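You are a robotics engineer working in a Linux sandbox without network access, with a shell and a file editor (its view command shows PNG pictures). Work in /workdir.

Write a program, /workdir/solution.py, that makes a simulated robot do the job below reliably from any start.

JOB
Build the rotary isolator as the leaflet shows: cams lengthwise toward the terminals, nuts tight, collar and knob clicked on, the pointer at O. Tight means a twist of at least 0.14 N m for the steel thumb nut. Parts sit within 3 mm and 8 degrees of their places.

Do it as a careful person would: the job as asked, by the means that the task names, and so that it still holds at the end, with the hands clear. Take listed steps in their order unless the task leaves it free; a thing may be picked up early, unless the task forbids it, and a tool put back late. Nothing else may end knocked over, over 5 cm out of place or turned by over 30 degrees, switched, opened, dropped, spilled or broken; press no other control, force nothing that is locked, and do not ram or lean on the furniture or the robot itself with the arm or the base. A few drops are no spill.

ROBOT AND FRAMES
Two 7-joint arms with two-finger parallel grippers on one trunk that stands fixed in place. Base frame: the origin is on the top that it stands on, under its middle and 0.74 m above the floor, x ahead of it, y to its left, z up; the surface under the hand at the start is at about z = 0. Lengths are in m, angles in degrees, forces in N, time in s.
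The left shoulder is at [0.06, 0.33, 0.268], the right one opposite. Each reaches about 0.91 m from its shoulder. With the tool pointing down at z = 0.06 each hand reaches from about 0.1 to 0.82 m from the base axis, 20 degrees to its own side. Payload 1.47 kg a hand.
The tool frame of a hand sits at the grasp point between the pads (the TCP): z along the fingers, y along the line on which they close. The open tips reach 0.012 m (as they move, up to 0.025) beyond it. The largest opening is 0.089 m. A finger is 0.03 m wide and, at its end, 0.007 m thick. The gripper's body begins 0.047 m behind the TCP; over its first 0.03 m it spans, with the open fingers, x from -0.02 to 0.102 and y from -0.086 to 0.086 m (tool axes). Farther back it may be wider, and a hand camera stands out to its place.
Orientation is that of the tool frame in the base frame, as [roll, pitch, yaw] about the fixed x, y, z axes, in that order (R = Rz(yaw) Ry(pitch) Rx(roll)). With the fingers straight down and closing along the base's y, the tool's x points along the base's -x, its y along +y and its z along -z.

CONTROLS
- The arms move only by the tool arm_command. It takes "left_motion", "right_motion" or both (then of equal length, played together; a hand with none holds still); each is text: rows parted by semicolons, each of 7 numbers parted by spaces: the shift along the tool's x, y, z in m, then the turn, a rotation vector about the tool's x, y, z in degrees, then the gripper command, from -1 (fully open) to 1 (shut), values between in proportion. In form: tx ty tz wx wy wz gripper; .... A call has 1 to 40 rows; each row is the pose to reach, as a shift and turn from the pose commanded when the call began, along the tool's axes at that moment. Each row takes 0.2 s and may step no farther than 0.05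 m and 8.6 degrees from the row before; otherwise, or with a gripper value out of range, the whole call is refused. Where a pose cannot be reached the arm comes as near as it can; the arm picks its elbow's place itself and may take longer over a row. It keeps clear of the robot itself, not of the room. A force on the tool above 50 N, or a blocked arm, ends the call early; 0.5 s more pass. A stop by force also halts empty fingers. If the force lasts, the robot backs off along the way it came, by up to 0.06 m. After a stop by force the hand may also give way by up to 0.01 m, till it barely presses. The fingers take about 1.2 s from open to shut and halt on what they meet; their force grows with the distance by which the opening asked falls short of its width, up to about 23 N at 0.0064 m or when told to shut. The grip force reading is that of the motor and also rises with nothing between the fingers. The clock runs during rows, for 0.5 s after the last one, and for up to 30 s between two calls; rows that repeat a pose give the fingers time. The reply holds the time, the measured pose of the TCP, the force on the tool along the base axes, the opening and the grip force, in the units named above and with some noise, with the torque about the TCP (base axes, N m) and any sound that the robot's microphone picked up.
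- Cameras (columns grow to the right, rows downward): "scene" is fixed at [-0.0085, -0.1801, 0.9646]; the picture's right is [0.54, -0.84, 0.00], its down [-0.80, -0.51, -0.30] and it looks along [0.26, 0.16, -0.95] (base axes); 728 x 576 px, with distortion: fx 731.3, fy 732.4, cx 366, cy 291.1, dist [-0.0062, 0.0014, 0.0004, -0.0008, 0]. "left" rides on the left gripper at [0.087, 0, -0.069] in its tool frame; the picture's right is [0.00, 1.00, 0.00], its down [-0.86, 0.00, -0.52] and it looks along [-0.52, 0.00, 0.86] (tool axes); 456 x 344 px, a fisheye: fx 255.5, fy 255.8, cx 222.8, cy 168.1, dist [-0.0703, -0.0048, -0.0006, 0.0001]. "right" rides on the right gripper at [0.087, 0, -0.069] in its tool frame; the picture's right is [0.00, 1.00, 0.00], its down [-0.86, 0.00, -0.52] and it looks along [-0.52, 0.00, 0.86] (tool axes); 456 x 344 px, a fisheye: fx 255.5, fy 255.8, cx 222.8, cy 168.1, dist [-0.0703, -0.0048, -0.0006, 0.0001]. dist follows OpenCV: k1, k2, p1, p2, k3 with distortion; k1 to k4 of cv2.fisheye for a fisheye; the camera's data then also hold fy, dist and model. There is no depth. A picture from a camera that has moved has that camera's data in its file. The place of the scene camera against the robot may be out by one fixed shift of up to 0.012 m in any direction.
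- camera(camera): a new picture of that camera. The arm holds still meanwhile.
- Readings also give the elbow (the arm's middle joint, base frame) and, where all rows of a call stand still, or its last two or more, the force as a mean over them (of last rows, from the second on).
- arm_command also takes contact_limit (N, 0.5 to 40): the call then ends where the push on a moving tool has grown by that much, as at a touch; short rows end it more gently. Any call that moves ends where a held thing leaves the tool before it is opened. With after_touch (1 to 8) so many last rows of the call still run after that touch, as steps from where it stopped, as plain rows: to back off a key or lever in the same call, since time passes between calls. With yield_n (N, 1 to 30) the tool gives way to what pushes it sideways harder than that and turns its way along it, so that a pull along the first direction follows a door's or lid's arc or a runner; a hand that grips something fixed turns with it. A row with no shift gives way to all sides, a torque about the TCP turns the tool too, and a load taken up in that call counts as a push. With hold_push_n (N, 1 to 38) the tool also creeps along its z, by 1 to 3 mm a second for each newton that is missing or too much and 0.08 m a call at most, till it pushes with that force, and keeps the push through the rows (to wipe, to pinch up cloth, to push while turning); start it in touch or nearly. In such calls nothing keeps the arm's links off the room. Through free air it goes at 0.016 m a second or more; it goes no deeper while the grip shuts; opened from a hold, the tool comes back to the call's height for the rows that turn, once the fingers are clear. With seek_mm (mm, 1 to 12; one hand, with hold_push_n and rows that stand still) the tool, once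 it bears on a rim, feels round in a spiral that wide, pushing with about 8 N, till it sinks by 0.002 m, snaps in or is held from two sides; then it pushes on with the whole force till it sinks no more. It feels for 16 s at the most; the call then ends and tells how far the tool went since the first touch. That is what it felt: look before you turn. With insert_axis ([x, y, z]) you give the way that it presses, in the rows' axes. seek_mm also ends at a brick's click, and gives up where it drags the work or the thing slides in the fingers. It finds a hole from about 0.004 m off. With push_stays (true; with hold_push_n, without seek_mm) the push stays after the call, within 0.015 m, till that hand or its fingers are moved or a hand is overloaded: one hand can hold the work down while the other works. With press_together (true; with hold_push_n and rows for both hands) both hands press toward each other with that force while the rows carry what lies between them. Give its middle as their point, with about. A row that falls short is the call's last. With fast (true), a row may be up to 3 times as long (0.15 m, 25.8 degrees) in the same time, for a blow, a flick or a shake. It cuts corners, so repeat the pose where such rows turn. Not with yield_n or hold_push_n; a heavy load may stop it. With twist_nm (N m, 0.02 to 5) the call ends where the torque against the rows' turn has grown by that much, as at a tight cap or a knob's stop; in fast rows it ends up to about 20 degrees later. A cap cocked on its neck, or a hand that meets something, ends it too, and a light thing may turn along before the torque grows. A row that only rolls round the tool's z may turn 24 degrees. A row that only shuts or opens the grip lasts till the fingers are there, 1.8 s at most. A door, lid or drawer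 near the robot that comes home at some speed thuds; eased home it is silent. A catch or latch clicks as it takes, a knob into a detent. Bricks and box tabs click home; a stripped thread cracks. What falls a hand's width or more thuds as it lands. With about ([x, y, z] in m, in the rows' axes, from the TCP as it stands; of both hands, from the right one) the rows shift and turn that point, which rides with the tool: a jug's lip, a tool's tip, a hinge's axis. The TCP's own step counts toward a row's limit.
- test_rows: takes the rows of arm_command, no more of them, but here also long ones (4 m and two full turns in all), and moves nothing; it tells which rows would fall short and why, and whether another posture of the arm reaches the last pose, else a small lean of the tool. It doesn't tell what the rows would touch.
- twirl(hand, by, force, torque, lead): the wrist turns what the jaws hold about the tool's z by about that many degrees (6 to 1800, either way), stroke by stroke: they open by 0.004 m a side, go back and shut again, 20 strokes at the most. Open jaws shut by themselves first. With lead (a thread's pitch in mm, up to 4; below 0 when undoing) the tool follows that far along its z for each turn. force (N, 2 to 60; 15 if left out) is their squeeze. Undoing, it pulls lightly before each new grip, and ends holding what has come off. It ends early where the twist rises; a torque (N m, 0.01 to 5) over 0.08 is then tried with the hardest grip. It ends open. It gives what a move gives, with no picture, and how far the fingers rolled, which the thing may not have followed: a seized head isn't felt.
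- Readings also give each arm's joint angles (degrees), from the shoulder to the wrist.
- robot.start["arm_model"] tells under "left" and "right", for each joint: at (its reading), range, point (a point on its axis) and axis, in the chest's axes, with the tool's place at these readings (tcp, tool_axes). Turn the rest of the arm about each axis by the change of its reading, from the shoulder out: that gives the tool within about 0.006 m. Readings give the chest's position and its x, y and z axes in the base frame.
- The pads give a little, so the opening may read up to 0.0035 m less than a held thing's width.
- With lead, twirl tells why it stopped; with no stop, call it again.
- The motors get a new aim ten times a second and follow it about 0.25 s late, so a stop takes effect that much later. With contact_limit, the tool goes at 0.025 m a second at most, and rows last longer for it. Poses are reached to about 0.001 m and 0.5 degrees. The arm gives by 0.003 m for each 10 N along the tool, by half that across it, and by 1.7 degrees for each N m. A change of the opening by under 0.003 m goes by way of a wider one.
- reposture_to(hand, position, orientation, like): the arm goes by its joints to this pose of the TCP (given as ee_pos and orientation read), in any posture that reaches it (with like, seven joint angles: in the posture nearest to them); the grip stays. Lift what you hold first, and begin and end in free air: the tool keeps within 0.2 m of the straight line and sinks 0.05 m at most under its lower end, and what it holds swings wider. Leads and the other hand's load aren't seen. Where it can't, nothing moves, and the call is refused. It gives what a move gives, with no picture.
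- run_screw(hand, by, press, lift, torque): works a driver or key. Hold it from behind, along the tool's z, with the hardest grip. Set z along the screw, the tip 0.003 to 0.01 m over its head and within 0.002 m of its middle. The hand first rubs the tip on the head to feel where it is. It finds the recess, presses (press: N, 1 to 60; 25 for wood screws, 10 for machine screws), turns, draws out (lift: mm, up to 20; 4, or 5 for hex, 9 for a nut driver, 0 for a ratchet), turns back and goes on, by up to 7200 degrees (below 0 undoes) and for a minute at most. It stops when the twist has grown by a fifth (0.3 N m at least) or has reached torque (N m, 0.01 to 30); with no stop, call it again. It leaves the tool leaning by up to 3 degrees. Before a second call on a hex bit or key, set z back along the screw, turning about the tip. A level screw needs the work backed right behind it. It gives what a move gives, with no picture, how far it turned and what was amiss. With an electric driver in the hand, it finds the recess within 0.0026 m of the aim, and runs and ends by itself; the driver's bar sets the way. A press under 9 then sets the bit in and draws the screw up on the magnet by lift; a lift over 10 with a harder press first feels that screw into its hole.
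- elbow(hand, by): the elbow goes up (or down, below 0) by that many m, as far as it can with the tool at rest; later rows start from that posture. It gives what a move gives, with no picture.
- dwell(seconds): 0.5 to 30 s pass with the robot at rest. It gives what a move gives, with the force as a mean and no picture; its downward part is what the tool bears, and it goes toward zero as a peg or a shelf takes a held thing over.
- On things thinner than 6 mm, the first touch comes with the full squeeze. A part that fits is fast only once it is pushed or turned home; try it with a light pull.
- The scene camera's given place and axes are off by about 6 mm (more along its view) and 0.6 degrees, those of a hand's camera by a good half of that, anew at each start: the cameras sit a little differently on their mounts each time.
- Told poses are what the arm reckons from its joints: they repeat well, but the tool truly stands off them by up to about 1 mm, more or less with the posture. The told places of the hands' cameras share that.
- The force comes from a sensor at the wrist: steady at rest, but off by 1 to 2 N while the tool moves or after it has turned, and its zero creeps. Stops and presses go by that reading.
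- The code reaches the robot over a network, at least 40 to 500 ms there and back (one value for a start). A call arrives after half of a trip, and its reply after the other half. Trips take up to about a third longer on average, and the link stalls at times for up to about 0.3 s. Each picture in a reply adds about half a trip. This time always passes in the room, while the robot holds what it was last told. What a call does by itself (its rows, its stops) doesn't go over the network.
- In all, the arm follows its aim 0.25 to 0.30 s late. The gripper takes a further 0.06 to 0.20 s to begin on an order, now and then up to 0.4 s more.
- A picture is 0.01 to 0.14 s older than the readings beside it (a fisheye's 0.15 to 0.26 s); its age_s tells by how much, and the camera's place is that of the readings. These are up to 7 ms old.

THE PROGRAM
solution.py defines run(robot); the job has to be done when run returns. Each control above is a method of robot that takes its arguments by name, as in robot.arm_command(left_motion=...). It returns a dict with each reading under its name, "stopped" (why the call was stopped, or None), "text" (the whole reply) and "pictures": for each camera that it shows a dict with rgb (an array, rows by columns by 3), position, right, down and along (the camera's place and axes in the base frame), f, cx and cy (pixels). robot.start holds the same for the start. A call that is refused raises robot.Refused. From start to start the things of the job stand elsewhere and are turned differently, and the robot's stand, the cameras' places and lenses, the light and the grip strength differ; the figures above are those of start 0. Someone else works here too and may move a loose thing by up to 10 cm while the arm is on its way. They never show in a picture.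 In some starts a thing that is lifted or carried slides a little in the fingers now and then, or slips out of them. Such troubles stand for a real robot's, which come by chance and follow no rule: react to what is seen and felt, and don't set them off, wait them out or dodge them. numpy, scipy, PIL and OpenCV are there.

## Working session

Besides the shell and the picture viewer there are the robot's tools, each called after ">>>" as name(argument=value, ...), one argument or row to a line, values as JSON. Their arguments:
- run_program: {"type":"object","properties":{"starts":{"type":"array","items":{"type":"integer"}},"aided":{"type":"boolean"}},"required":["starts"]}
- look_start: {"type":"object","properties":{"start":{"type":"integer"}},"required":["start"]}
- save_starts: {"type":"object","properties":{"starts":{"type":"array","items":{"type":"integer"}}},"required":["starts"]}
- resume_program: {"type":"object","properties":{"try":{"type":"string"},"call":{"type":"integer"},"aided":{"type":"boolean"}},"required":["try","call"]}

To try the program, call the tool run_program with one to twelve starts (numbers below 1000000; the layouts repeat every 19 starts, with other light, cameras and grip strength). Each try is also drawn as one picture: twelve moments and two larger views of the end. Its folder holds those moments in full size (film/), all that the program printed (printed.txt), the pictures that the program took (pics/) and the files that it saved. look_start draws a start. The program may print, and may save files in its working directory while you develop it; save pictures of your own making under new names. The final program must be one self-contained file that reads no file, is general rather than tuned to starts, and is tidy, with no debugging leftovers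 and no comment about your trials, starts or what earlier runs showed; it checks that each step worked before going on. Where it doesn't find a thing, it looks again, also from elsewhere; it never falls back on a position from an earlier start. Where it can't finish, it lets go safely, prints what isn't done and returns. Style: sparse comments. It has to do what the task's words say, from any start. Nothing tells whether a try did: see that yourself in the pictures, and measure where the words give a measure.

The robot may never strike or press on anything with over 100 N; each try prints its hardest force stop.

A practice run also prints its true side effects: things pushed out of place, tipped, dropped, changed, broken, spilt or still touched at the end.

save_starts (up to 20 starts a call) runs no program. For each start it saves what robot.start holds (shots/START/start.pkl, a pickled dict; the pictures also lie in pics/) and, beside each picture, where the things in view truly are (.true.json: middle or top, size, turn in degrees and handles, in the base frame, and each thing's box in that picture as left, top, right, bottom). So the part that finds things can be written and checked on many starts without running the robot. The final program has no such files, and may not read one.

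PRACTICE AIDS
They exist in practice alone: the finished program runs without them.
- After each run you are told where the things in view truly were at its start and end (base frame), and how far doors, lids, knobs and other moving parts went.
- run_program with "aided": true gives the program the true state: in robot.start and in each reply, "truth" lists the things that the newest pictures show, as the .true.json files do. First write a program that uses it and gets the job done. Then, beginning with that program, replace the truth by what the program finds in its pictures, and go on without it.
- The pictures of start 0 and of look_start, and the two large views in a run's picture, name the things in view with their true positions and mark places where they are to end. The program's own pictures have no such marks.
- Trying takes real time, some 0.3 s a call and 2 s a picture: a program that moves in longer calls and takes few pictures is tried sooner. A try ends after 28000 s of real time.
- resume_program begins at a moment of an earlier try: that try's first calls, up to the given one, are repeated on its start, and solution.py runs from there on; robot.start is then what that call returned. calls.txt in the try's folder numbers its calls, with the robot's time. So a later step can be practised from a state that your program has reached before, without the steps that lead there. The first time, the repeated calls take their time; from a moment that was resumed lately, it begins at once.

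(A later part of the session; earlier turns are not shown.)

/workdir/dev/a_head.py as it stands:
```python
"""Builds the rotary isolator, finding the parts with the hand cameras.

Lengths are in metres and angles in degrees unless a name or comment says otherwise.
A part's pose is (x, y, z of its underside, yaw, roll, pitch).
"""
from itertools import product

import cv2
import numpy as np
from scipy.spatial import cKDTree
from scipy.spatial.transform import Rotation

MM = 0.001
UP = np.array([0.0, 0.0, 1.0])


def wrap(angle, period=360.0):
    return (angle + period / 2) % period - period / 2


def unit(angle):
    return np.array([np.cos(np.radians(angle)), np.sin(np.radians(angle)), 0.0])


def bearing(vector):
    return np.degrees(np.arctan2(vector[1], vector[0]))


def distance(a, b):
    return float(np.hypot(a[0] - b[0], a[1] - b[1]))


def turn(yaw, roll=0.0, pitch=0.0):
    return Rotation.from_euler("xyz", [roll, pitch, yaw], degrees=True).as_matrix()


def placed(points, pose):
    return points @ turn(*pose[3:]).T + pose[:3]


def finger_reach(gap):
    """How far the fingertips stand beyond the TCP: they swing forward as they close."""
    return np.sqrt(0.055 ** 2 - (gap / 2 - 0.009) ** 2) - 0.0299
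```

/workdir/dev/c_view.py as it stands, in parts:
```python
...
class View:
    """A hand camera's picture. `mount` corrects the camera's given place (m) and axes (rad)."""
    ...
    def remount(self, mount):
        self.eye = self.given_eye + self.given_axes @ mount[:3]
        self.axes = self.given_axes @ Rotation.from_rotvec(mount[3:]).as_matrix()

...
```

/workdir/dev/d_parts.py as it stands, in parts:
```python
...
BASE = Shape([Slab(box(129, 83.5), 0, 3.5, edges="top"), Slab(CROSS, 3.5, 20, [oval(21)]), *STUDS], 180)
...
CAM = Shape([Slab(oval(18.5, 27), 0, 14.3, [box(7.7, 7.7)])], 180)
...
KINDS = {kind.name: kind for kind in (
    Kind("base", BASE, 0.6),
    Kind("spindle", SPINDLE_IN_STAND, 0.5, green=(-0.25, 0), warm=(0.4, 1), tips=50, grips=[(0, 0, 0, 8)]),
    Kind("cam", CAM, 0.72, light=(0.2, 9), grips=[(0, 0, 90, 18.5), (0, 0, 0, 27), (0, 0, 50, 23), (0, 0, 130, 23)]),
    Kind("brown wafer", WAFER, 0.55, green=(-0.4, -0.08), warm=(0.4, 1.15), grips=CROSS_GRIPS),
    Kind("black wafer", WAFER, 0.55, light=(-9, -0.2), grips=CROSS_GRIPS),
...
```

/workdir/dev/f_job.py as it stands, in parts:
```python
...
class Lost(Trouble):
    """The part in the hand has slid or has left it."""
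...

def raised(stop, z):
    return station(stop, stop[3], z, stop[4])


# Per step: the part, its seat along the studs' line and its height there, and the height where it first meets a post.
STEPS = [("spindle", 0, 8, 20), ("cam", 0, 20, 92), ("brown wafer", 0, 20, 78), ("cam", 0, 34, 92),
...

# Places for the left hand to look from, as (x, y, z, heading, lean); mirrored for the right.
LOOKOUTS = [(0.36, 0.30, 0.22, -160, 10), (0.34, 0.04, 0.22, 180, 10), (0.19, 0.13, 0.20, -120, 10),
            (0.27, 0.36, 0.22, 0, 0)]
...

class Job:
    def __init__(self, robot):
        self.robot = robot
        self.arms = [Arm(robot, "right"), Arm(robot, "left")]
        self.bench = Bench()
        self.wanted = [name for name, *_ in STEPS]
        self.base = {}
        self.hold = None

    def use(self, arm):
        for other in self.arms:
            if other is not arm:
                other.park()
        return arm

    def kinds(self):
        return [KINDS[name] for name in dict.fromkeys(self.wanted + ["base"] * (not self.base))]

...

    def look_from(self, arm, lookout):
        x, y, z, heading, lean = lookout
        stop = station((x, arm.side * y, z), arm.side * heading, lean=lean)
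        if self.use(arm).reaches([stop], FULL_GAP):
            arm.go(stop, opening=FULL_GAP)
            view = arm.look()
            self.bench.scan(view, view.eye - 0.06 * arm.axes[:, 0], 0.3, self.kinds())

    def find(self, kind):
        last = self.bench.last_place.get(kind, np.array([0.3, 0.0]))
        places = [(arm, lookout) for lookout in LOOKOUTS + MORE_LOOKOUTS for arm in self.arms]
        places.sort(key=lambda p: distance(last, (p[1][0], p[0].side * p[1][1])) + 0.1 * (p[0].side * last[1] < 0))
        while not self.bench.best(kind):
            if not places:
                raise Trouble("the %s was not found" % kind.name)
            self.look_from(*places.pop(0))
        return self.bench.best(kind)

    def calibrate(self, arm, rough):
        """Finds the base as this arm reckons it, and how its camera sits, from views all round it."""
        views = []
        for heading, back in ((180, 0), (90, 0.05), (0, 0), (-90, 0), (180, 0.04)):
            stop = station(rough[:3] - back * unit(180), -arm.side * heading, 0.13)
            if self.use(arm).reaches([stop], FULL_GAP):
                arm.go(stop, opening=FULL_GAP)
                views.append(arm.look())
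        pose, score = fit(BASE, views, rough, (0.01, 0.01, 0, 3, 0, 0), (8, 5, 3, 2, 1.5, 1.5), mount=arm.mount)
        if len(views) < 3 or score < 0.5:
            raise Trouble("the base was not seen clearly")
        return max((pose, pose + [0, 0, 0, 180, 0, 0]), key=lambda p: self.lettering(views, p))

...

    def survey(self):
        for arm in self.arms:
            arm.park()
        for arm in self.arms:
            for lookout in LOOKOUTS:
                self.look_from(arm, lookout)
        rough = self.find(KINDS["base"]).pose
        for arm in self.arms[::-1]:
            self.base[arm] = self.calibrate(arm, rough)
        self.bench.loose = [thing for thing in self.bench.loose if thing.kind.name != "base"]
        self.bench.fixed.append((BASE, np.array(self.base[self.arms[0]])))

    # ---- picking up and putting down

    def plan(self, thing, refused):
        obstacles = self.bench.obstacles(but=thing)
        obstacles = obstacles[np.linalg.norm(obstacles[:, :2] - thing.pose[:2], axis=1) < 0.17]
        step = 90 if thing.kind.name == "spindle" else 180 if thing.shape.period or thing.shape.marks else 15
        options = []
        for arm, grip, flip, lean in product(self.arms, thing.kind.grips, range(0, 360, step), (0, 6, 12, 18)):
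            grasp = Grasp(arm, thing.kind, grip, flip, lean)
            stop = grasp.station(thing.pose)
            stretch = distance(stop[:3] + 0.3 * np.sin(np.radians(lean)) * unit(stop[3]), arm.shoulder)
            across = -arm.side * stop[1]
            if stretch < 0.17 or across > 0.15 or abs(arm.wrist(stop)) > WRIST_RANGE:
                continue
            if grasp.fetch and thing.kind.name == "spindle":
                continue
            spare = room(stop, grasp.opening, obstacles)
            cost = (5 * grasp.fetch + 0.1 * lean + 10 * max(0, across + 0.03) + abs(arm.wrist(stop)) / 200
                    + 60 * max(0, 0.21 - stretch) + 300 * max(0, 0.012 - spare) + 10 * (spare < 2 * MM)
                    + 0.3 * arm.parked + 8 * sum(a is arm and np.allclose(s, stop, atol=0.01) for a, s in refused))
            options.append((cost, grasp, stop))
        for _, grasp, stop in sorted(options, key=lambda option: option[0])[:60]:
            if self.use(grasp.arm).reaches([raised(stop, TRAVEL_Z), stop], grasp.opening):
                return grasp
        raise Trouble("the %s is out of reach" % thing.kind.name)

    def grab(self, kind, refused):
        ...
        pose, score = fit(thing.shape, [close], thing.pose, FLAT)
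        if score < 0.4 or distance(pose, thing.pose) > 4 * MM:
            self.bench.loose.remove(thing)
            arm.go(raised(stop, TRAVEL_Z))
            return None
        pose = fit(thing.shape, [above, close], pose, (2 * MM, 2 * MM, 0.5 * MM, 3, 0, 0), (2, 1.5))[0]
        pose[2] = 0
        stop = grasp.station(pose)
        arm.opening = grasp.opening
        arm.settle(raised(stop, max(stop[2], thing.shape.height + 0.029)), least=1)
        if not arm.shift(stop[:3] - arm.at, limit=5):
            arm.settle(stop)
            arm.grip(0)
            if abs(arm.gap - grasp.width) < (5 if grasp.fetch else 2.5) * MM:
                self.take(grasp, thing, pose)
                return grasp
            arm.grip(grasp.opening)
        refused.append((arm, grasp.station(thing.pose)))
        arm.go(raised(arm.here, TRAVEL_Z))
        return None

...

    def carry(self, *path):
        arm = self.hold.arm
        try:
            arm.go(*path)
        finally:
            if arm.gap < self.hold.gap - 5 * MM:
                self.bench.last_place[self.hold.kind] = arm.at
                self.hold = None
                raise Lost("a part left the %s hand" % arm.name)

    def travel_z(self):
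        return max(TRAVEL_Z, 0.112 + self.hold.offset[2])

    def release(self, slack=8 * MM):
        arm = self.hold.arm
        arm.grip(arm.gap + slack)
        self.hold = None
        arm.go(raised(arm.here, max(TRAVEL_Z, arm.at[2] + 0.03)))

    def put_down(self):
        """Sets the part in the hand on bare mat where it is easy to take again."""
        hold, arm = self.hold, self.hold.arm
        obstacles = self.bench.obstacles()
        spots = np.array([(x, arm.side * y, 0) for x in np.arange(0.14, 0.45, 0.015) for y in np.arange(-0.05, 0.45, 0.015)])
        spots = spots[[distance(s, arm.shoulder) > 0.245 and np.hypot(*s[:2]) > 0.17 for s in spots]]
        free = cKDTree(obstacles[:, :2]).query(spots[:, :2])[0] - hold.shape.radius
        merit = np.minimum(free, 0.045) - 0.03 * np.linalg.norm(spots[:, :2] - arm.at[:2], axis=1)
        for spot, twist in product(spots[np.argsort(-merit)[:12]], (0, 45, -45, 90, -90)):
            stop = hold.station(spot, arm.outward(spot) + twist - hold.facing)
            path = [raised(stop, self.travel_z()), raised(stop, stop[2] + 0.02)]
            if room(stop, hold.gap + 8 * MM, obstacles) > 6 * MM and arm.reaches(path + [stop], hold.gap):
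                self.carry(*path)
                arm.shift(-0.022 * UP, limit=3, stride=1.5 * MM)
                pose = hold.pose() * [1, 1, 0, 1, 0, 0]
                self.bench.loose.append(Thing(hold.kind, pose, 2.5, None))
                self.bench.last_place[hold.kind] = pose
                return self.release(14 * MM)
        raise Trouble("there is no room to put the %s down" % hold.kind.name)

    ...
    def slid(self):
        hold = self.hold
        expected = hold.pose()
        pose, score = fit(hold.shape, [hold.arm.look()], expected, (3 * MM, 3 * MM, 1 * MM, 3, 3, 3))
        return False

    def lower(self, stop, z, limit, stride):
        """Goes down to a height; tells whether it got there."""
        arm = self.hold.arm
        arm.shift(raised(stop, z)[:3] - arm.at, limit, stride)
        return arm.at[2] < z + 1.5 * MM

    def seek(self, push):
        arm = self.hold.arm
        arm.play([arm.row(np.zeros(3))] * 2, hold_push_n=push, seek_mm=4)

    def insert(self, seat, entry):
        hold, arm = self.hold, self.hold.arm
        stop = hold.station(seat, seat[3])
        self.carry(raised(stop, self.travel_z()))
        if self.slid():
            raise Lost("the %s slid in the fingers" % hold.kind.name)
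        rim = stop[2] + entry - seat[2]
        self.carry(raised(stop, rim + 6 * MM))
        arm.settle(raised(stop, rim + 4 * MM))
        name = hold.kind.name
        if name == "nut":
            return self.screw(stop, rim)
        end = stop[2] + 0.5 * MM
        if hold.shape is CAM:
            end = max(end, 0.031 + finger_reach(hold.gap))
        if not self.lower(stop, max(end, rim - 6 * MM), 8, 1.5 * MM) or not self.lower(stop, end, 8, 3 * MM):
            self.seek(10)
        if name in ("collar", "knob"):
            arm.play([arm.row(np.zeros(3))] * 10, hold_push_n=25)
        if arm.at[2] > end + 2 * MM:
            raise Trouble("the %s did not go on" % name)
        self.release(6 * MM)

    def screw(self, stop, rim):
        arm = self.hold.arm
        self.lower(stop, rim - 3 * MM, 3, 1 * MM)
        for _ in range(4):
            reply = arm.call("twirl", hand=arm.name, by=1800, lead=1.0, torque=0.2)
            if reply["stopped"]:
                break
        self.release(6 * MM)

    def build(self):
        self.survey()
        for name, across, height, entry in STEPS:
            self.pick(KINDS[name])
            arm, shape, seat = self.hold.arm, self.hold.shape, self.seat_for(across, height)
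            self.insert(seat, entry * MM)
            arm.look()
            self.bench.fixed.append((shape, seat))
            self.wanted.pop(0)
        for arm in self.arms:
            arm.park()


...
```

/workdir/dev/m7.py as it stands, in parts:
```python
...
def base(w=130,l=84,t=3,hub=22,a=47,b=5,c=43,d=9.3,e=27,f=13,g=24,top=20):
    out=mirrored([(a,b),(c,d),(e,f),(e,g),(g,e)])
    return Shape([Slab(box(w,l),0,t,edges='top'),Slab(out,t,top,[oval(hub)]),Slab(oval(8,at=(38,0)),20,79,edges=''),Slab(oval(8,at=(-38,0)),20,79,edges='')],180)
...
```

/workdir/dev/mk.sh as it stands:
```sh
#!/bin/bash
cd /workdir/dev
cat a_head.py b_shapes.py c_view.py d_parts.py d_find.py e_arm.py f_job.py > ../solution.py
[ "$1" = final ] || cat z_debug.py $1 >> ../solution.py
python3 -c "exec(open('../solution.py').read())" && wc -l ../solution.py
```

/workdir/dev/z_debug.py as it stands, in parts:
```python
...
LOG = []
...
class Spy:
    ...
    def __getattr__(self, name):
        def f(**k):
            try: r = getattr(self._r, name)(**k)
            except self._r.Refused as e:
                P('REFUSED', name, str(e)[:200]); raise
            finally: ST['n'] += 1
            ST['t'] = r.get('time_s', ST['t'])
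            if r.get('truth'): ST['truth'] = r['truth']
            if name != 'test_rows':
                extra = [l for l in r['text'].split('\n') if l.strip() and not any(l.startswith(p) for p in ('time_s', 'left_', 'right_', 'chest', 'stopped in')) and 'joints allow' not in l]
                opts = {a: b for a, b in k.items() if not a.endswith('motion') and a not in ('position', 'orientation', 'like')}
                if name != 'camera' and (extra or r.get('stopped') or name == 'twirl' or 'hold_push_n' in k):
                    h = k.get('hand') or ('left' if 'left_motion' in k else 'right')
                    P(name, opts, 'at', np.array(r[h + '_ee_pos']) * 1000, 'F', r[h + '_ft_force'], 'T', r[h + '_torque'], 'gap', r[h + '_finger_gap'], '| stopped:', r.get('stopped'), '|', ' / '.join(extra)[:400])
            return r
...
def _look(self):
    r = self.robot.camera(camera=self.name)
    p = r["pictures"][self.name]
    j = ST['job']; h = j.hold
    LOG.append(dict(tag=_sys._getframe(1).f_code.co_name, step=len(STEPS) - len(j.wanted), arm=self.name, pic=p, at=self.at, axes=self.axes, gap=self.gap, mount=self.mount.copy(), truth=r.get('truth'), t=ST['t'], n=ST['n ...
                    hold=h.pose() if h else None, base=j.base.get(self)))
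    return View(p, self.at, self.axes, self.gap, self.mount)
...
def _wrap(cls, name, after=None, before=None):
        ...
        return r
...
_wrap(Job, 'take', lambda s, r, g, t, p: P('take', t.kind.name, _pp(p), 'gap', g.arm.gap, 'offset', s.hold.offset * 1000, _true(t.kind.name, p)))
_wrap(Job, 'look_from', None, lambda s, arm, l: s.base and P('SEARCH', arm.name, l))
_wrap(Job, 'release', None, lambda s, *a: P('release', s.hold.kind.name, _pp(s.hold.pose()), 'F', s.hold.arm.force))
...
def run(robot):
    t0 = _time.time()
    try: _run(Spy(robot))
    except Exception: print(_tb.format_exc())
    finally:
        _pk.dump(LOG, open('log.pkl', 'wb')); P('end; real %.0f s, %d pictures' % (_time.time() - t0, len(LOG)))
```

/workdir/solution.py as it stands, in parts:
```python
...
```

>>> resume_program(
  try="013_start8",
  call=179,
)

```text
start 8: the program ran to its end; ended at 358 s after 16 calls; force stops 0; side effects: none; picture: runs/014_start8/film.png
truly, at the start (base frame, m): square spindle middle [0.415, -0.145, 0.046], turned -90.0 degrees; brown contact wafer middle [0.454, 0.183, 0.007], turned 86.0 degrees; white cam middle [0.25, -0.112, 0.007], turned 131.0 degrees; black contact wafer middle [0.172, 0.132, 0.007], turned -70.0 degrees; white cam middle [0.134, -0.13, 0.007], turned -90.0 degrees; grey contact wafer middle [0.284, 0.128, 0.007], turned 22.0 degrees; white cam middle [0.236, -0.279, 0.007], turned -47.0 degrees; top plate middle [0.177, -0.039, 0.004], turned 87.0 degrees; brass bush middle [0.407, -0.082, 0.008], turned -46.0 degrees; steel thumb nut middle [0.359, -0.164, 0.007], turned -140.0 degrees; steel thumb nut middle [0.307, -0.363, 0.007], turned 74.0 degrees; orange collar middle [0.34, -0.252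, 0.011], turned 58.0 degrees; red pointer knob middle [0.369, -0.367, 0.016], turned -141.0 degrees; leaflet middle [0.573, -0.102, 0.133], turned -84.0 degrees; red lead middle [0.342, -0.43, 0.003]; yellow lead middle [0.342, -0.528, 0.003]
truly, at the end (base frame, m): square spindle middle [0.325, -0.03, 0.05], turned -90.0 degrees; brown contact wafer middle [0.325, -0.03, 0.027], turned -90.0 degrees; white cam middle [0.25, -0.112, 0.007], turned 131.0 degrees; black contact wafer middle [0.325, -0.03, 0.041], turned -90.0 degrees; white cam middle [0.325, -0.03, 0.041], turned -89.0 degrees; grey contact wafer middle [0.284, 0.128, 0.007], turned 22.0 degrees; white cam middle [0.325, -0.03, 0.027], turned -90.0 degrees; top plate middle [0.177, -0.039, 0.004], turned 87.0 degrees; brass bush middle [0.407, -0.082, 0.008], turned -46.0 degrees; steel thumb nut middle [0.359, -0.164, 0.007], turned -140.0 degrees; steel thumb nut middle [0.307, -0.363, 0.007], turned 74.0 degrees; orange collar middle [0.34, -0.252, 0.011], turned 58.0 degrees; red pointer knob middle [0.369, -0.367, 0.016], turned -141.0 degrees; detent hub middle [0.325, -0.03, 0.012], turned to -0.0 degrees (shut 0.0, open 90.0); leaflet middle [0.573, -0.102, 0.133], turned -84.0 degrees; red plug middle [0.223, -0.406, 0.006], turned -90.0 degrees
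truly, parts that move: detent hub turns from 0 (shut) to 90 (open) degrees: 0 at the start, 0 to 0 on the way, -0 at the end
n force: [-0.4, 0.41, 0.44]
left_torque: [-0.04, 0.01, 0.0]
left_finger_gap: 0.0605
left_finger_force: 0.0
left_joint angles: [11.6, 1.8, 42.6, 131.2, -0.8, 47.5, -36.3]
left_elbow: [0.1001, 0.2857, 0.5601]
right_ee_pos: [0.2803, -0.4201, 0.28]
right_orientation: [179.9, 0.0, 69.9]
right_ft_force: [-0.3, 0.4, -0.3]
right_mean force: [-0.29, 0.37, -0.37]
right_torque: [-0.05, -0.05, 0.0]
right_finger_gap: 0.0245
right_finger_force: 0.1
right_joint angles: [-21.5, -49.5, -0.5, 147.6, -0.4, 81.7, -91.7]
right_elbow: [-0.1161, -0.261, 0.4981]
left joints allow a turn about the tool's z of: [140.0, -210.0]
chest position: [-0.0, 0.0, 0.2679]
chest axes: [[1.0, 0.0, 0.0], [0.0, 1.0, 0.0], [0.0, 0.0, 1.0]]
338.8 [0.3169, -0.0273, 0.1381] [179.5, -0.4, -91.0] [-0.1, 0.3, -0.1] [11.6, 1.8, 42.6, 131.2, -0.8, 47.5, -36.3] None
340.1 [0.3169, -0.0273, 0.1381] [179.5, -0.4, -91.0] [0.0, 0.3, -0.1] [11.6, 1.9, 42.6, 131.2, -0.8, 47.5, -36.3] None
341.3 [0.3169, -0.0273, 0.1381] [179.5, -0.4, -91.0] [-0.1, 0.2, -0.2] [11.6, 1.9, 42.6, 131.2, -0.8, 47.5, -36.3] None
342.3 [0.3173, -0.0277, 0.1342] [179.5, -0.4, -91.0] [0.0, 0.2, -0.1] [11.6, 2.5, 42.6, 131.4, -1.5, 46.8, -35.9] None
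344.1 [0.3171, -0.0276, 0.1341] [179.5, -0.4, -91.0] [0.0, 0.2, 0.1] [11.6, 2.5, 42.6, 131.4, -1.4, 46.8, -35.9] None
345.0 [0.3176, -0.0274, 0.139] [179.5, -0.4, -91.0] [-0.1, 0.1, -0.2] [11.6, 1.9, 42.5, 131.0, -0.9, 47.6, -36.4] None
346.7 [0.3177, -0.0275, 0.1389] [179.5, -0.4, -91.0] [-0.1, 0.2, -0.1] [11.6, 1.9, 42.5, 131.0, -0.9, 47.6, -36.4] None
347.7 [0.3178, -0.0274, 0.1366] [179.5, -0.4, -91.0] [0.0, 0.1, -0.2] [11.6, 2.2, 42.5, 131.2, -1.2, 47.2, -36.1] None
349.4 [0.3178, -0.0274, 0.1367] [179.5, -0.4, -91.0] [-0.1, 0.1, 0.0] [11.6, 2.2, 42.5, 131.2, -1.2, 47.2, -36.2] None
350.4 [0.3179, -0.0275, 0.1346] [179.5, -0.4, -91.0] [-0.2, 0.1, -0.1] [11.6, 2.5, 42.5, 131.3, -1.4, 46.9, -35.9] None
352.1 [0.3179, -0.0274, 0.1347] [179.5, -0.4, -91.0] [-0.2, 0.1, 0.0] [11.6, 2.5, 42.5, 131.3, -1.4, 46.9, -36.0] None
353.1 [0.3177, -0.0273, 0.1365] [179.5, -0.4, -91.0] [-0.3, 0.0, -0.2] [11.6, 2.2, 42.5, 131.2, -1.1, 47.2, -36.2] None
354.8 [0.3178, -0.0273, 0.1365] [179.5, -0.4, -91.0] [-0.1, -0.1, -0.2] [11.6, 2.2, 42.5, 131.2, -1.2, 47.2, -36.2] None
355.8 [0.3178, -0.0272, 0.1389] [179.5, -0.4, -91.0] [0.0, 0.1, -0.1] [11.6, 1.8, 42.5, 131.1, -0.8, 47.6, -36.4] None
357.6 [0.3178, -0.0272, 0.1387] [179.5, -0.4, -91.0] [0.2, 0.3, -0.2] [11.6, 1.9, 42.5, 131.1, -0.8, 47.5, -36.4] None
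```

```bash
cd /workdir; head -12 runs/014_start8/printed.txt | cut -c1-400; ls runs/013_start8 runs/014_start8 | head -30; grep -n "^\[17[6-9]" runs/013_start8/printed.txt | cut -c1-700
```

```text
336.1 [0.3243, -0.0299, 0.0593] [-180.0, -0.9, -90.0] [0.0, 0.2, -0.1] [15.4, 14.8, 37.6, 133.8, -15.0, 34.6, -25.7] None
337.6 [0.3169, -0.0272, 0.1381] [179.5, -0.4, -91.0] [0.1, 0.3, -0.1] [11.6, 1.8, 42.6, 131.2, -0.8, 47.5, -36.3] None
time_s: 337.6
left_ee_pos: [0.3169, -0.0272, 0.1381]
left_orientation: [179.5, -0.4, -91.0]
left_ft_force: [0.1, 0.3, -0.1]
left_mean force: [-0.4, 0.41, 0.44]
left_torque: [-0.04, 0.01, 0.0]
left_finger_gap: 0.0605
left_finger_force: 0.0
left_joint angles: [11.6, 1.8, 42.6, 131.2, -0.8, 47.5, -36.3]
left_elbow: [0.1001, 0.2857, 0.5601]
runs/013_start8:
calls.txt
film
film.png
log.pkl
pics
printed.txt
solution.py

runs/014_start8:
calls.txt
film
film.png
printed.txt
solution.py
137:[176 312] arm_command {} at [326.1 -30.3 108.2] F [0.2, 0.0, -0.4] T [0.0, 0.03, -0.01] gap 0.054 | stopped: None | left joints allow a turn about the tool's z of: [180.0, -210.0]
138:[177 314] arm_command {'contact_limit': 8} at [325.3 -30.4 104.4] F [-0.5, 0.3, -0.5] T [-0.01, -0.02, -0.01] gap 0.054 | stopped: stopped in row 7 (left hand): the force on the tool changed by as much as was asked; the commanded pose now lies on the row's line, as far along as the tool got | left joints allow a turn about the tool's z of: [180.0, -210.0] / stopped in row 7 (left hand): the force on the tool changed by as much as was asked; the commanded pose now lies on the row's line, as far along as the tool got
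139:[178 334] arm_command {'hold_push_n': 10, 'seek_mm': 4} at [324.3 -29.8  59.3] F [8.3, -1.6, 6.4] T [-0.14, -0.15, 0.24] gap 0.054 | stopped: None | left joints allow a turn about the tool's z of: [180.0, -210.0] / the left tool went since the first touch: [-0.0012, 0.0007, -0.0017]
140:[178 334] release black wafer [324.25 -30.18  32.5 ] [89.9  0.1  0.8] F [ 8.3 -1.6  6.4]
141:[179 336] arm_command {} at [324.5 -29.8  59.2] F [0.0, 0.2, -0.1] T [-0.03, 0.01, 0.0] gap 0.0605 | stopped: None | left joints allow a turn about the tool's z of: [180.0, -210.0]
```

```bash
cd /workdir/dev; cat > e_arm.py <<'EOF'
# ---------------------------------------------------------------- arms

FULL_GAP = 0.0889
TRAVEL_Z = 0.145
WRIST_RANGE = 160.0


class Trouble(Exception):
    """A step did not work."""


def tool_axes(heading, lean=0.0):
    """`heading` is the side the hand camera is on; `lean` tips the hand toward it."""
    return turn(heading, 0.0, lean) @ np.diag([1.0, -1.0, -1.0])


def station(point, heading, z=None, lean=0.0):
    return np.array([point[0], point[1], point[2] if z is None else z, heading, lean])


def raised(stop, z):
    return station(stop, stop[3], z, stop[4])


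def room(stop, opening, obstacles):
    """How near the hand comes to any obstacle on its way down to a station."""
    p = (obstacles - stop[:3]) @ tool_axes(*stop[3:])
    tip, pad = finger_reach(opening), opening / 2
    blocks = ((-0.016, 0.016, pad + 0.008, tip), (-0.016, 0.016, pad + 0.015, tip - 0.008),
              (-0.018, 0.018, pad + 0.022, tip - 0.035), (-0.022, 0.022, max(pad + 0.045, 0.062), tip - 0.046),
              (-0.04, 0.108, 0.045, -0.046))
    gaps = [np.linalg.norm(np.maximum(0, [np.maximum(back - p[:, 0], p[:, 0] - front), np.abs(p[:, 1]) - side,
                                          p[:, 2] - end]), axis=0) for back, front, side, end in blocks]
    return float(np.min(gaps, initial=1.0))


class Arm:
    """One arm. Rows count from the commanded pose, so that is kept track of as `aim`."""

    def __init__(self, robot, name):
        self.robot, self.name = robot, name
        self.side = 1 if name == "left" else -1
        self.shoulder = np.add(robot.start["arm_model"][name]["point"][0], robot.start["chest position"])
        self.mount = np.zeros(6)
        self.parked = False
        self.read(robot.start)
        self.opening = self.gap

    def read(self, reply, sent=None):
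        self.reply = reply
        self.at = np.array(reply[self.name + "_ee_pos"], float)
        self.axes = Rotation.from_euler("xyz", reply[self.name + "_orientation"], degrees=True).as_matrix()
        self.gap = reply[self.name + "_finger_gap"]
        self.force = np.array(reply[self.name + "_ft_force"], float)
        self.aim, self.aim_axes = self.at, self.axes
        if sent is not None and "measured one" not in (reply["stopped"] or ""):
            miss = self.at - sent[:3]
            self.aim = self.at - 0.5 * miss * (np.abs(miss) < 1.3 * MM)
            askew = Rotation.from_matrix(self.axes.T @ tool_axes(*sent[3:])).as_rotvec()
            self.aim_axes = self.axes @ Rotation.from_rotvec(0.5 * askew * (np.abs(askew) < 0.012)).as_matrix()
        return reply

    @property
    def heading(self):
        return bearing(self.axes[:, 0])

    @property
    def here(self):
        return station(self.aim, bearing(self.aim_axes[:, 0]), lean=-np.degrees(np.arcsin(self.aim_axes[2, 0])))

    def outward(self, point):
        return bearing(np.subtract(point[:2], self.shoulder[:2]))

    def wrist(self, stop):
        return wrap(stop[3] - self.outward(stop))

    def trace(self, path, stride, swing):
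        """Stations along a path; it curves round the shoulder and keeps the wrist off its stop."""
        stops = [np.array([distance(s, self.shoulder), self.outward(s), s[2], self.wrist(s), s[4]])
                 for s in (self.here, *path)]
        steps = []
        for a, b in zip(stops, stops[1:]):
            radial, around, rise, twist, tip = b - a
            length = np.linalg.norm([radial, np.radians(around) * max(a[0], b[0]), rise])
            count = int(max(length / stride, np.hypot(around + twist, tip) / swing)) + 1
            steps += [station(self.shoulder + r * unit(angle), angle + wrist, z, lean)
                      for r, angle, z, wrist, lean in np.linspace(a, b, count + 1)[1:]]
        return steps

    def motion(self, steps, opening):
        grip = np.clip(1 - 2 * opening / FULL_GAP, -1, 1)
        rows = [(*((stop[:3] - self.aim) @ self.aim_axes),
                 *Rotation.from_matrix(self.aim_axes.T @ tool_axes(*stop[3:])).as_rotvec(degrees=True), grip)
                for stop in steps]
        return {self.name + "_motion": ";".join(" ".join("%.5f" % v for v in row) for row in rows)}

    def call(self, control, sent=None, **arguments):
        self.parked = False
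        return self.read(getattr(self.robot, control)(**arguments), sent)

    def play(self, steps, **options):
        return self.call("arm_command", steps[-1], **self.motion(steps, self.opening), **options)

    def reaches(self, path, opening):
        if any(abs(self.wrist(stop)) > WRIST_RANGE for stop in path):
            return False
        try:
            return "short" not in self.robot.test_rows(**self.motion(self.trace(path, 0.15, 45.0), opening))["text"]
        except self.robot.Refused:
            return False

    def go(self, *path, opening=None, within=3 * MM):
        """Moves through free air and comes to rest."""
        self.opening = self.opening if opening is None else opening
        for _ in range(3):
            steps = self.trace(path, 0.045, 8.0)
            steps += steps[-1:] * 2
            for first in range(0, len(steps), 40):
                if self.play(steps[first:first + 40])["stopped"]:
                    raise Trouble("the %s hand met something" % self.name)
            path = path[-1:]
            if np.linalg.norm(self.at - path[0][:3]) < within:
                return
        if np.linalg.norm(self.at - path[0][:3]) > 3 * MM:
            raise Trouble("the %s hand fell short" % self.name)

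    def feel(self, stop, limit, stride=3 * MM):
        """Moves straight to a station, unless the push grows by `limit`; tells whether it did."""
        count = min(40, int(np.linalg.norm(stop[:3] - self.aim) / stride) + 1)
        steps = [station(point, stop[3], lean=stop[4]) for point in np.linspace(self.aim, stop[:3], count + 1)[1:]]
        return bool(self.play(steps, contact_limit=limit)["stopped"])

    def grip(self, opening):
        self.opening = opening
        self.play([self.here])

    def look(self):
        picture = self.robot.camera(camera=self.name)["pictures"][self.name]
        return View(picture, self.at, self.axes, self.gap, self.mount)

    def park(self):
        """Goes out of the other arm's way and takes up the plain, elbow-up posture."""
        if self.parked:
            return
        home = station((self.shoulder[0] + 0.22, self.shoulder[1] + self.side * 0.09, 0.28), -self.side * 70)
        if self.at[2] < 0.25:
            self.go(home, within=10 * MM)
        plain = [-22, -50, 0, 148, 0, 82, -92]
        if np.abs(np.subtract(self.reply[self.name + "_joint angles"], plain)).max() > 6:
            angles = Rotation.from_matrix(tool_axes(home[3])).as_euler("xyz", degrees=True)
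            self.call("reposture_to", hand=self.name, position=home[:3].tolist(), orientation=angles.tolist(), like=plain)
        self.parked = True


EOF
python3 - <<'EOF'
s=open('f_job.py').read()
s=s.replace('''def raised(stop, z):
    return station(stop, stop[3], z, stop[4])


''','')
a=s.index('LOOKOUTS = ['); b=s.index('class Job')
s=s[:a]+'''LOOKOUTS = [(0.30, 0.38, 0.22, 0, 0), (0.22, 0.16, 0.22, 0, 0), (0.19, 0.10, 0.21, -125, 10),
            (0.42, 0.30, 0.22, -160, 10), (0.36, 0.06, 0.22, 180, 10)]
MORE_LOOKOUTS = [(0.44, 0.14, 0.20, 180, 5), (0.21, 0.0, 0.24, -90, 5), (0.40, 0.44, 0.20, -120, 5),
                 (0.24, 0.46, 0.20, -60, 5), (0.33, 0.25, 0.24, -90, 5), (0.13, 0.10, 0.20, -30, 5),
                 (0.22, 0.06, 0.22, -160, 10)]


'''+s[b:]
a=s.index('    def look_from'); b=s.index('    def find')
s=s[:a]+'''    def view_from(self, arm, lookout):
        x, y, z, heading, lean = lookout
        stop = station((x, arm.side * y, z), arm.side * heading, lean=lean)
        if not self.use(arm).reaches([stop], FULL_GAP):
            return None
        arm.go(stop, opening=FULL_GAP, within=10 * MM)
        return arm.look()

    def scan(self, view, kinds):
        if view:
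            self.bench.scan(view, view.eye - 0.06 * view.tool_axes[:, 0], 0.28, kinds)

'''+s[b:]
s=s.replace("self.look_from(*places.pop(0))","self.scan(self.view_from(*places.pop(0)), self.kinds() + [kind] * (kind.name == \"base\"))")
s=s.replace('''dict.fromkeys(self.wanted + ["base"] * (not self.base))''','dict.fromkeys(self.wanted)')
s=s.replace("((180, 0), (90, 0.05), (0, 0), (-90, 0), (180, 0.04))","((180, 0.025), (90, 0.05), (0, 0), (-90, 0))")
a=s.index('    def survey'); b=s.index('    # ---- picking')
s=s[:a]+'''    def survey(self):
        for arm in self.arms:
            arm.park()
        for arm in self.arms[::-1]:
            views = [view for view in [self.view_from(arm, lookout) for lookout in LOOKOUTS] if view]
            if not self.base:
                self.scan(views[-1], [KINDS["base"]])
                rough = self.find(KINDS["base"]).pose
            rough = self.base[arm] = self.calibrate(arm, rough)
            self.bench.loose = [thing for thing in self.bench.loose if thing.kind.name != "base"]
            self.bench.fixed = [(BASE, rough)]
            for view in views:
                view.remount(arm.mount)
                self.scan(view, self.kinds())

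'''+s[b:]
s=s.replace('''        for _, grasp, stop in sorted(options, key=lambda option: option[0])[:60]:
            if self.use(grasp.arm).reaches([raised(stop, TRAVEL_Z), stop], grasp.opening):
''','''        for _, grasp, stop in sorted(options, key=lambda option: option[0])[:60]:
            nearer = stop - [*(6 * MM * unit(grasp.arm.outward(stop))), 0, 0]
            if self.use(grasp.arm).reaches([raised(stop, TRAVEL_Z), stop, nearer], grasp.opening):
''')
s=s.replace('''        stop = grasp.station(thing.pose)
        arm.go(raised(stop, max(stop[2], thing.shape.height + 0.035)), opening=max(grasp.opening, 0.06))
''','''        stop = grasp.station(thing.pose)
        if not arm.reaches([stop], grasp.opening):
            refused.append((arm, stop))
            return None
        arm.go(raised(stop, thing.shape.height + 0.034), opening=max(grasp.opening, 0.06))
''')
s=s.replace('''        arm.opening = grasp.opening
        arm.settle(raised(stop, max(stop[2], thing.shape.height + 0.029)), least=1)
        if not arm.shift(stop[:3] - arm.at, limit=5):
            arm.settle(stop)
''','''        arm.go(raised(stop, thing.shape.height + 0.029), opening=grasp.opening)
        if not arm.feel(stop, 5, 4 * MM):
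''')
s=s.replace("arm.shift(-0.022 * UP, limit=3, stride=1.5 * MM)","arm.feel(raised(stop, stop[2] - 2 * MM), 3, 2 * MM)")
a=s.index('    def lower'); b=s.index('    def build')
s=s[:a]+'''    def lower(self, stop, z, limit, stride):
        """Goes down to a height; tells whether it got there."""
        arm = self.hold.arm
        for _ in range(2):
            if not arm.feel(raised(stop, z), limit, stride):
                break
            if arm.at[2] < z + 1.5 * MM:
                break
        return arm.at[2] < z + 1.5 * MM

    def insert(self, seat, entry):
        hold, arm = self.hold, self.hold.arm
        stop = hold.station(seat, seat[3])
        self.carry(raised(stop, self.travel_z()))
        if self.slid():
            raise Lost("the %s slid in the fingers" % hold.kind.name)
        rim = stop[2] + entry - seat[2]
        name = hold.kind.name
        end = stop[2] + 0.5 * MM
        if hold.shape is CAM:
            end = max(end, 0.031 + finger_reach(hold.gap))
        for along_pads, across in PROBES:
            probe = stop + [*(np.array([along_pads, across, 0]) * MM @ turn(stop[3]).T), 0, 0]
            self.carry(raised(probe, rim + 3 * MM), within=0.7 * MM)
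            if name == "nut":
                return self.screw(stop, rim)
            if self.lower(probe, max(end, rim - 6 * MM), 10, 1.5 * MM):
                break
        else:
            raise Trouble("the %s did not go on" % name)
        self.lower(stop, end, 10, 3.5 * MM)
        if name in ("collar", "knob"):
            for _ in range(2):
                arm.feel(raised(stop, end - 8 * MM), 25, 1 * MM)
        if arm.at[2] > end + 2 * MM:
            raise Trouble("the %s did not go home" % name)
        self.release(6 * MM)

    def screw(self, stop, rim):
        arm = self.hold.arm
        arm.feel(raised(stop, rim - 5 * MM), 3, 1 * MM)
        for _ in range(4):
            reply = arm.call("twirl", hand=arm.name, by=1800, lead=1.0, torque=0.2)
            if reply["stopped"]:
                break
        self.release(6 * MM)

'''+s[b:]
s=s.replace('''    def carry(self, *path):
        arm = self.hold.arm
        try:
            arm.go(*path)''','''    def carry(self, *path, within=3 * MM):
        arm = self.hold.arm
        try:
            arm.go(*path, within=within)''')
s=s.replace('''# Places for the left hand''','''# Offsets to try when a part lands on a rim, in mm along and across the pads.
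PROBES = [(0, 0), (1.3, 0), (-1.3, 0), (0, 1.3), (0, -1.3), (2.8, 0), (-2.8, 0), (1.8, 1.8), (-1.8, 1.8), (-1.8, -1.8),
          (1.8, -1.8)]

# Places for the left hand''')
open('f_job.py','w').write(s)
s=open('z_debug.py').read()
s=s.replace("_wrap(Job, 'look_from', None, lambda s, arm, l: s.base and","_wrap(Job, 'view_from', None, lambda s, arm, l: len(s.base) > 1 and").replace("r.get('stopped'), '|'","(r.get('stopped') or '-').replace('the force on the tool changed by as much as was asked', 'TOUCH').replace('the commanded pose now lies on the row\\'s line, as far along as the tool got', 'line'), '|'")
s=s.replace("    except Exception: print(_tb.format_exc())","    except Exception: print(_tb.format_exc())")
s=s.replace("_pk.dump(LOG, open('log.pkl', 'wb'));","_pk.dump(LOG, open('log.pkl', 'wb')); print(' ' * 1500);")
open('z_debug.py','w').write(s)
EOF
./mk.sh
```

```text
1073 ../solution.py
```

>>> run_program(
  starts=[14,8],
  aided=true,
)

```text
start 14: the program ran to its end; ended at 967 s after 383 calls; force stops 0; side effects: none; picture: runs/015_start14/film.png
truly, at the start (base frame, m): square spindle middle [0.415, -0.095, 0.046], turned -90.0 degrees; brown contact wafer middle [0.319, 0.221, 0.007], turned 93.0 degrees; white cam middle [0.209, -0.103, 0.007], turned 29.0 degrees; black contact wafer middle [0.156, 0.15, 0.007], turned -56.0 degrees; white cam middle [0.362, -0.103, 0.007], turned 43.0 degrees; grey contact wafer middle [0.199, 0.038, 0.007], turned -174.0 degrees; white cam middle [0.098, -0.116, 0.007], turned 140.0 degrees; top plate middle [0.424, -0.019, 0.004], turned -92.0 degrees; brass bush middle [0.253, 0.151, 0.008], turned 102.0 degrees; steel thumb nut middle [0.269, -0.083, 0.007], turned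 -27.0 degrees; steel thumb nut middle [0.295, -0.29, 0.007], turned -47.0 degrees; orange collar middle [0.413, -0.18, 0.011], turned -58.0 degrees; red pointer knob middle [0.422, -0.312, 0.016], turned 164.0 degrees; leaflet middle [0.595, 0.023, 0.133], turned -98.0 degrees; detent hub middle [0.325, 0.02, 0.012], turned to 0.0 degrees (shut 0.0, open 90.0); red lead middle [0.342, -0.38, 0.003]
truly, at the end (base frame, m): square spindle middle [0.325, 0.02, 0.05], turned -90.0 degrees; brown contact wafer middle [0.325, 0.02, 0.027], turned 90.0 degrees; black contact wafer middle [0.325, 0.02, 0.041], turned 90.0 degrees; grey contact wafer middle [0.325, 0.02, 0.055], turned -90.0 degrees; top plate middle [0.325, 0.02, 0.066], turned -90.0 degrees; brass bush middle [0.325, 0.02, 0.07], turned -70.0 degrees; steel thumb nut middle [0.325, -0.018, 0.077], turned 44.0 degrees; steel thumb nut middle [0.325, 0.058, 0.077], turned 13.0 degrees; orange collar middle [0.413, -0.18, 0.011], turned -58.0 degrees; red pointer knob middle [0.422, -0.312, 0.016], turned 164.0 degrees; red lead middle [0.342, -0.38, 0.003]; leaflet middle [0.595, 0.023, 0.133], turned -98.0 degrees; red plug middle [0.223, -0.356, 0.006], turned -90.0 degrees; red plug middle [0.223, -0.404, 0.006], turned -90.0 degrees; yellow lead middle [0.342, -0.478, 0.003]; yellow plug middle [0.223, -0.454, 0.006], turned -90.0 degrees
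truly, parts that move: detent hub turns from 0 (shut) to 90 (open) degrees: 0 at the start, 0 to 0 on the way, 0 at the end
ight (0.44, 0.14, 0.2, 180, 5)
[356 912] SEARCH right (0.33, 0.25, 0.24, -90, 5)
[360 918] plan collar right (0, 0, 0, 56) lean 0 [ 412.8  -179.92   24.71] [301.3   0. ] room 9 
[362 925] GRAB FAILED collar
[362 925] SEARCH right (0.44, 0.14, 0.2, 180, 5)
[363 925] SEARCH right (0.33, 0.25, 0.24, -90, 5)
[367 932] plan collar right (0, 0, 0, 56) lean 0 [ 412.89 -179.53   24.71] [301.3   0. ] room 8 
[369 939] GRAB FAILED collar
[369 939] SEARCH right (0.44, 0.14, 0.2, 180, 5)
[370 939] SEARCH right (0.33, 0.25, 0.24, -90, 5)
[374 946] plan collar right (0, 0, 0, 56) lean 0 [ 413.04 -179.68   24.71] [301.5   0. ] room 8 
[376 953] GRAB FAILED collar
[376 953] SEARCH right (0.44, 0.14, 0.2, 180, 5)
[377 953] SEARCH right (0.33, 0.25, 0.24, -90, 5)
[381 960] plan collar right (0, 0, 0, 56) lean 0 [ 413.13 -179.64   24.71] [301.3   0. ] room 8 
[383 967] GRAB FAILED collar
Stopped because the collar could not be picked up. Not fitted: collar, knob.
                                                                                                                                                                                                                                                                                                                                                                                                                                                                                                                                                                                                                                                                                                                                                                                                                                                                                                                                                                                                                                                                                                                                                                                                                                                                                                                                                                    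                                                                                                                                                                                        
[383 967] end; real 1319 s, 88 pictures

start 8: the program ran to its end; ended at 212 s after 127 calls; force stops 0; side effects: switch pole0 is still touched; picture: runs/015_start8/film.png
truly, at the start (base frame, m): square spindle middle [0.415, -0.145, 0.046], turned -90.0 degrees; brown contact wafer middle [0.454, 0.183, 0.007], turned 86.0 degrees; white cam middle [0.25, -0.112, 0.007], turned 131.0 degrees; black contact wafer middle [0.172, 0.132, 0.007], turned -70.0 degrees; white cam middle [0.134, -0.13, 0.007], turned -90.0 degrees; grey contact wafer middle [0.284, 0.128, 0.007], turned 22.0 degrees; white cam middle [0.236, -0.279, 0.007], turned -47.0 degrees; top plate middle [0.177, -0.039, 0.004], turned 87.0 degrees; brass bush middle [0.407, -0.082, 0.008], turned -46.0 degrees; steel thumb nut middle [0.359, -0.164, 0.007], turned -140.0 degrees; steel thumb nut middle [0.307, -0.363, 0.007], turned 74.0 degrees; orange collar middle [0.34, -0.252, 0.011], turned 58.0 degrees; red pointer knob middle [0.369, -0.367, 0.016], turned -141.0 degrees; leaflet middle [0.573, -0.102, 0.133], turned -84.0 degrees; red lead middle [0.342, -0.43, 0.003]; yellow lead middle [0.342, -0.528, 0.003]
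truly, at the end (base frame, m): square spindle middle [0.325, -0.03, 0.05], turned -89.0 degrees; brown contact wafer middle [0.326, -0.03, 0.074], turned 90.0 degrees; white cam middle [0.25, -0.112, 0.007], turned 131.0 degrees; black contact wafer middle [0.172, 0.132, 0.007], turned -70.0 degrees; white cam middle [0.325, -0.03, 0.027], turned -89.0 degrees; grey contact wafer middle [0.284, 0.128, 0.007], turned 22.0 degrees; white cam middle [0.236, -0.279, 0.007], turned -47.0 degrees; top plate middle [0.177, -0.039, 0.004], turned 87.0 degrees; brass bush middle [0.407, -0.082, 0.008], turned -46.0 degrees; steel thumb nut middle [0.359, -0.164, 0.007], turned -140.0 degrees; steel thumb nut middle [0.307, -0.363, 0.007], turned 74.0 degrees; orange collar middle [0.34, -0.252, 0.011], turned 58.0 degrees; red pointer knob middle [0.369, -0.367, 0.016], turned -141.0 degrees; leaflet middle [0.573, -0.102, 0.133], turned -84.0 degrees; red plug middle [0.223, -0.406, 0.006], turned -90.0 degrees; red plug middle [0.223, -0.454, 0.006], turned -90.0 degrees
truly, parts that move: detent hub turns from 0 (shut) to 90 (open) degrees: 0 at the start, 0 to 0 on the way, -0 at the end
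 0, 54) lean 0 [349.79 250.08  27.07] [254.7   0. ] room 35 
[120 200] take brown wafer [350.49 250.9    0.  ] [-285.7    0.     0. ] gap 0.054 offset [-0.31 -0.   26.9 ] truth [350. 250.] z[0.0, 0.014] yaw 74.0 tilt 0
[121 202] == insert brown wafer [326.05 -30.07  20.  ] [449.9   0.    0. ]
[123 205] fit slid d [ 1.01 -0.36 -0.39] [-0.3 -0.3  0.3] score 0.67 expected [326.2  -30.08 118.6 ] [90.  -0.   0.2]truth [327. -31.] z[0.118, 0.133] yaw 90.0 tilt 0
[126 210] arm_command {'contact_limit': 10} at [325.4 -30.   94.1] F [-1.0, 0.9, 0.6] T [0.01, 0.02, 0.01] gap 0.054 | stopped: stopped in row 3 (left hand): TOUCH; line | 
[127 212] arm_command {'contact_limit': 10} at [325.3 -30.2  93.7] F [-0.8, 0.5, -0.4] T [-0.01, 0.02, -0.02] gap 0.054 | stopped: stopped in row 2 (left hand): TOUCH; line | 
Stopped because the brown wafer did not go home. Not fitted: brown wafer, cam, black wafer, cam, grey wafer, top plate, bush, nut, nut, collar, knob.
                                                                                                                                                                                                                                                                                                                                                                                                                                                                                                                                                                                                                                                                                                                                                                                                                                                                                                                                                                                                                                                                                                                                                                                                                                                                                                                                                                                                                                                                                                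                                                            
[127 212] end; real 292 s, 31 pictures
```

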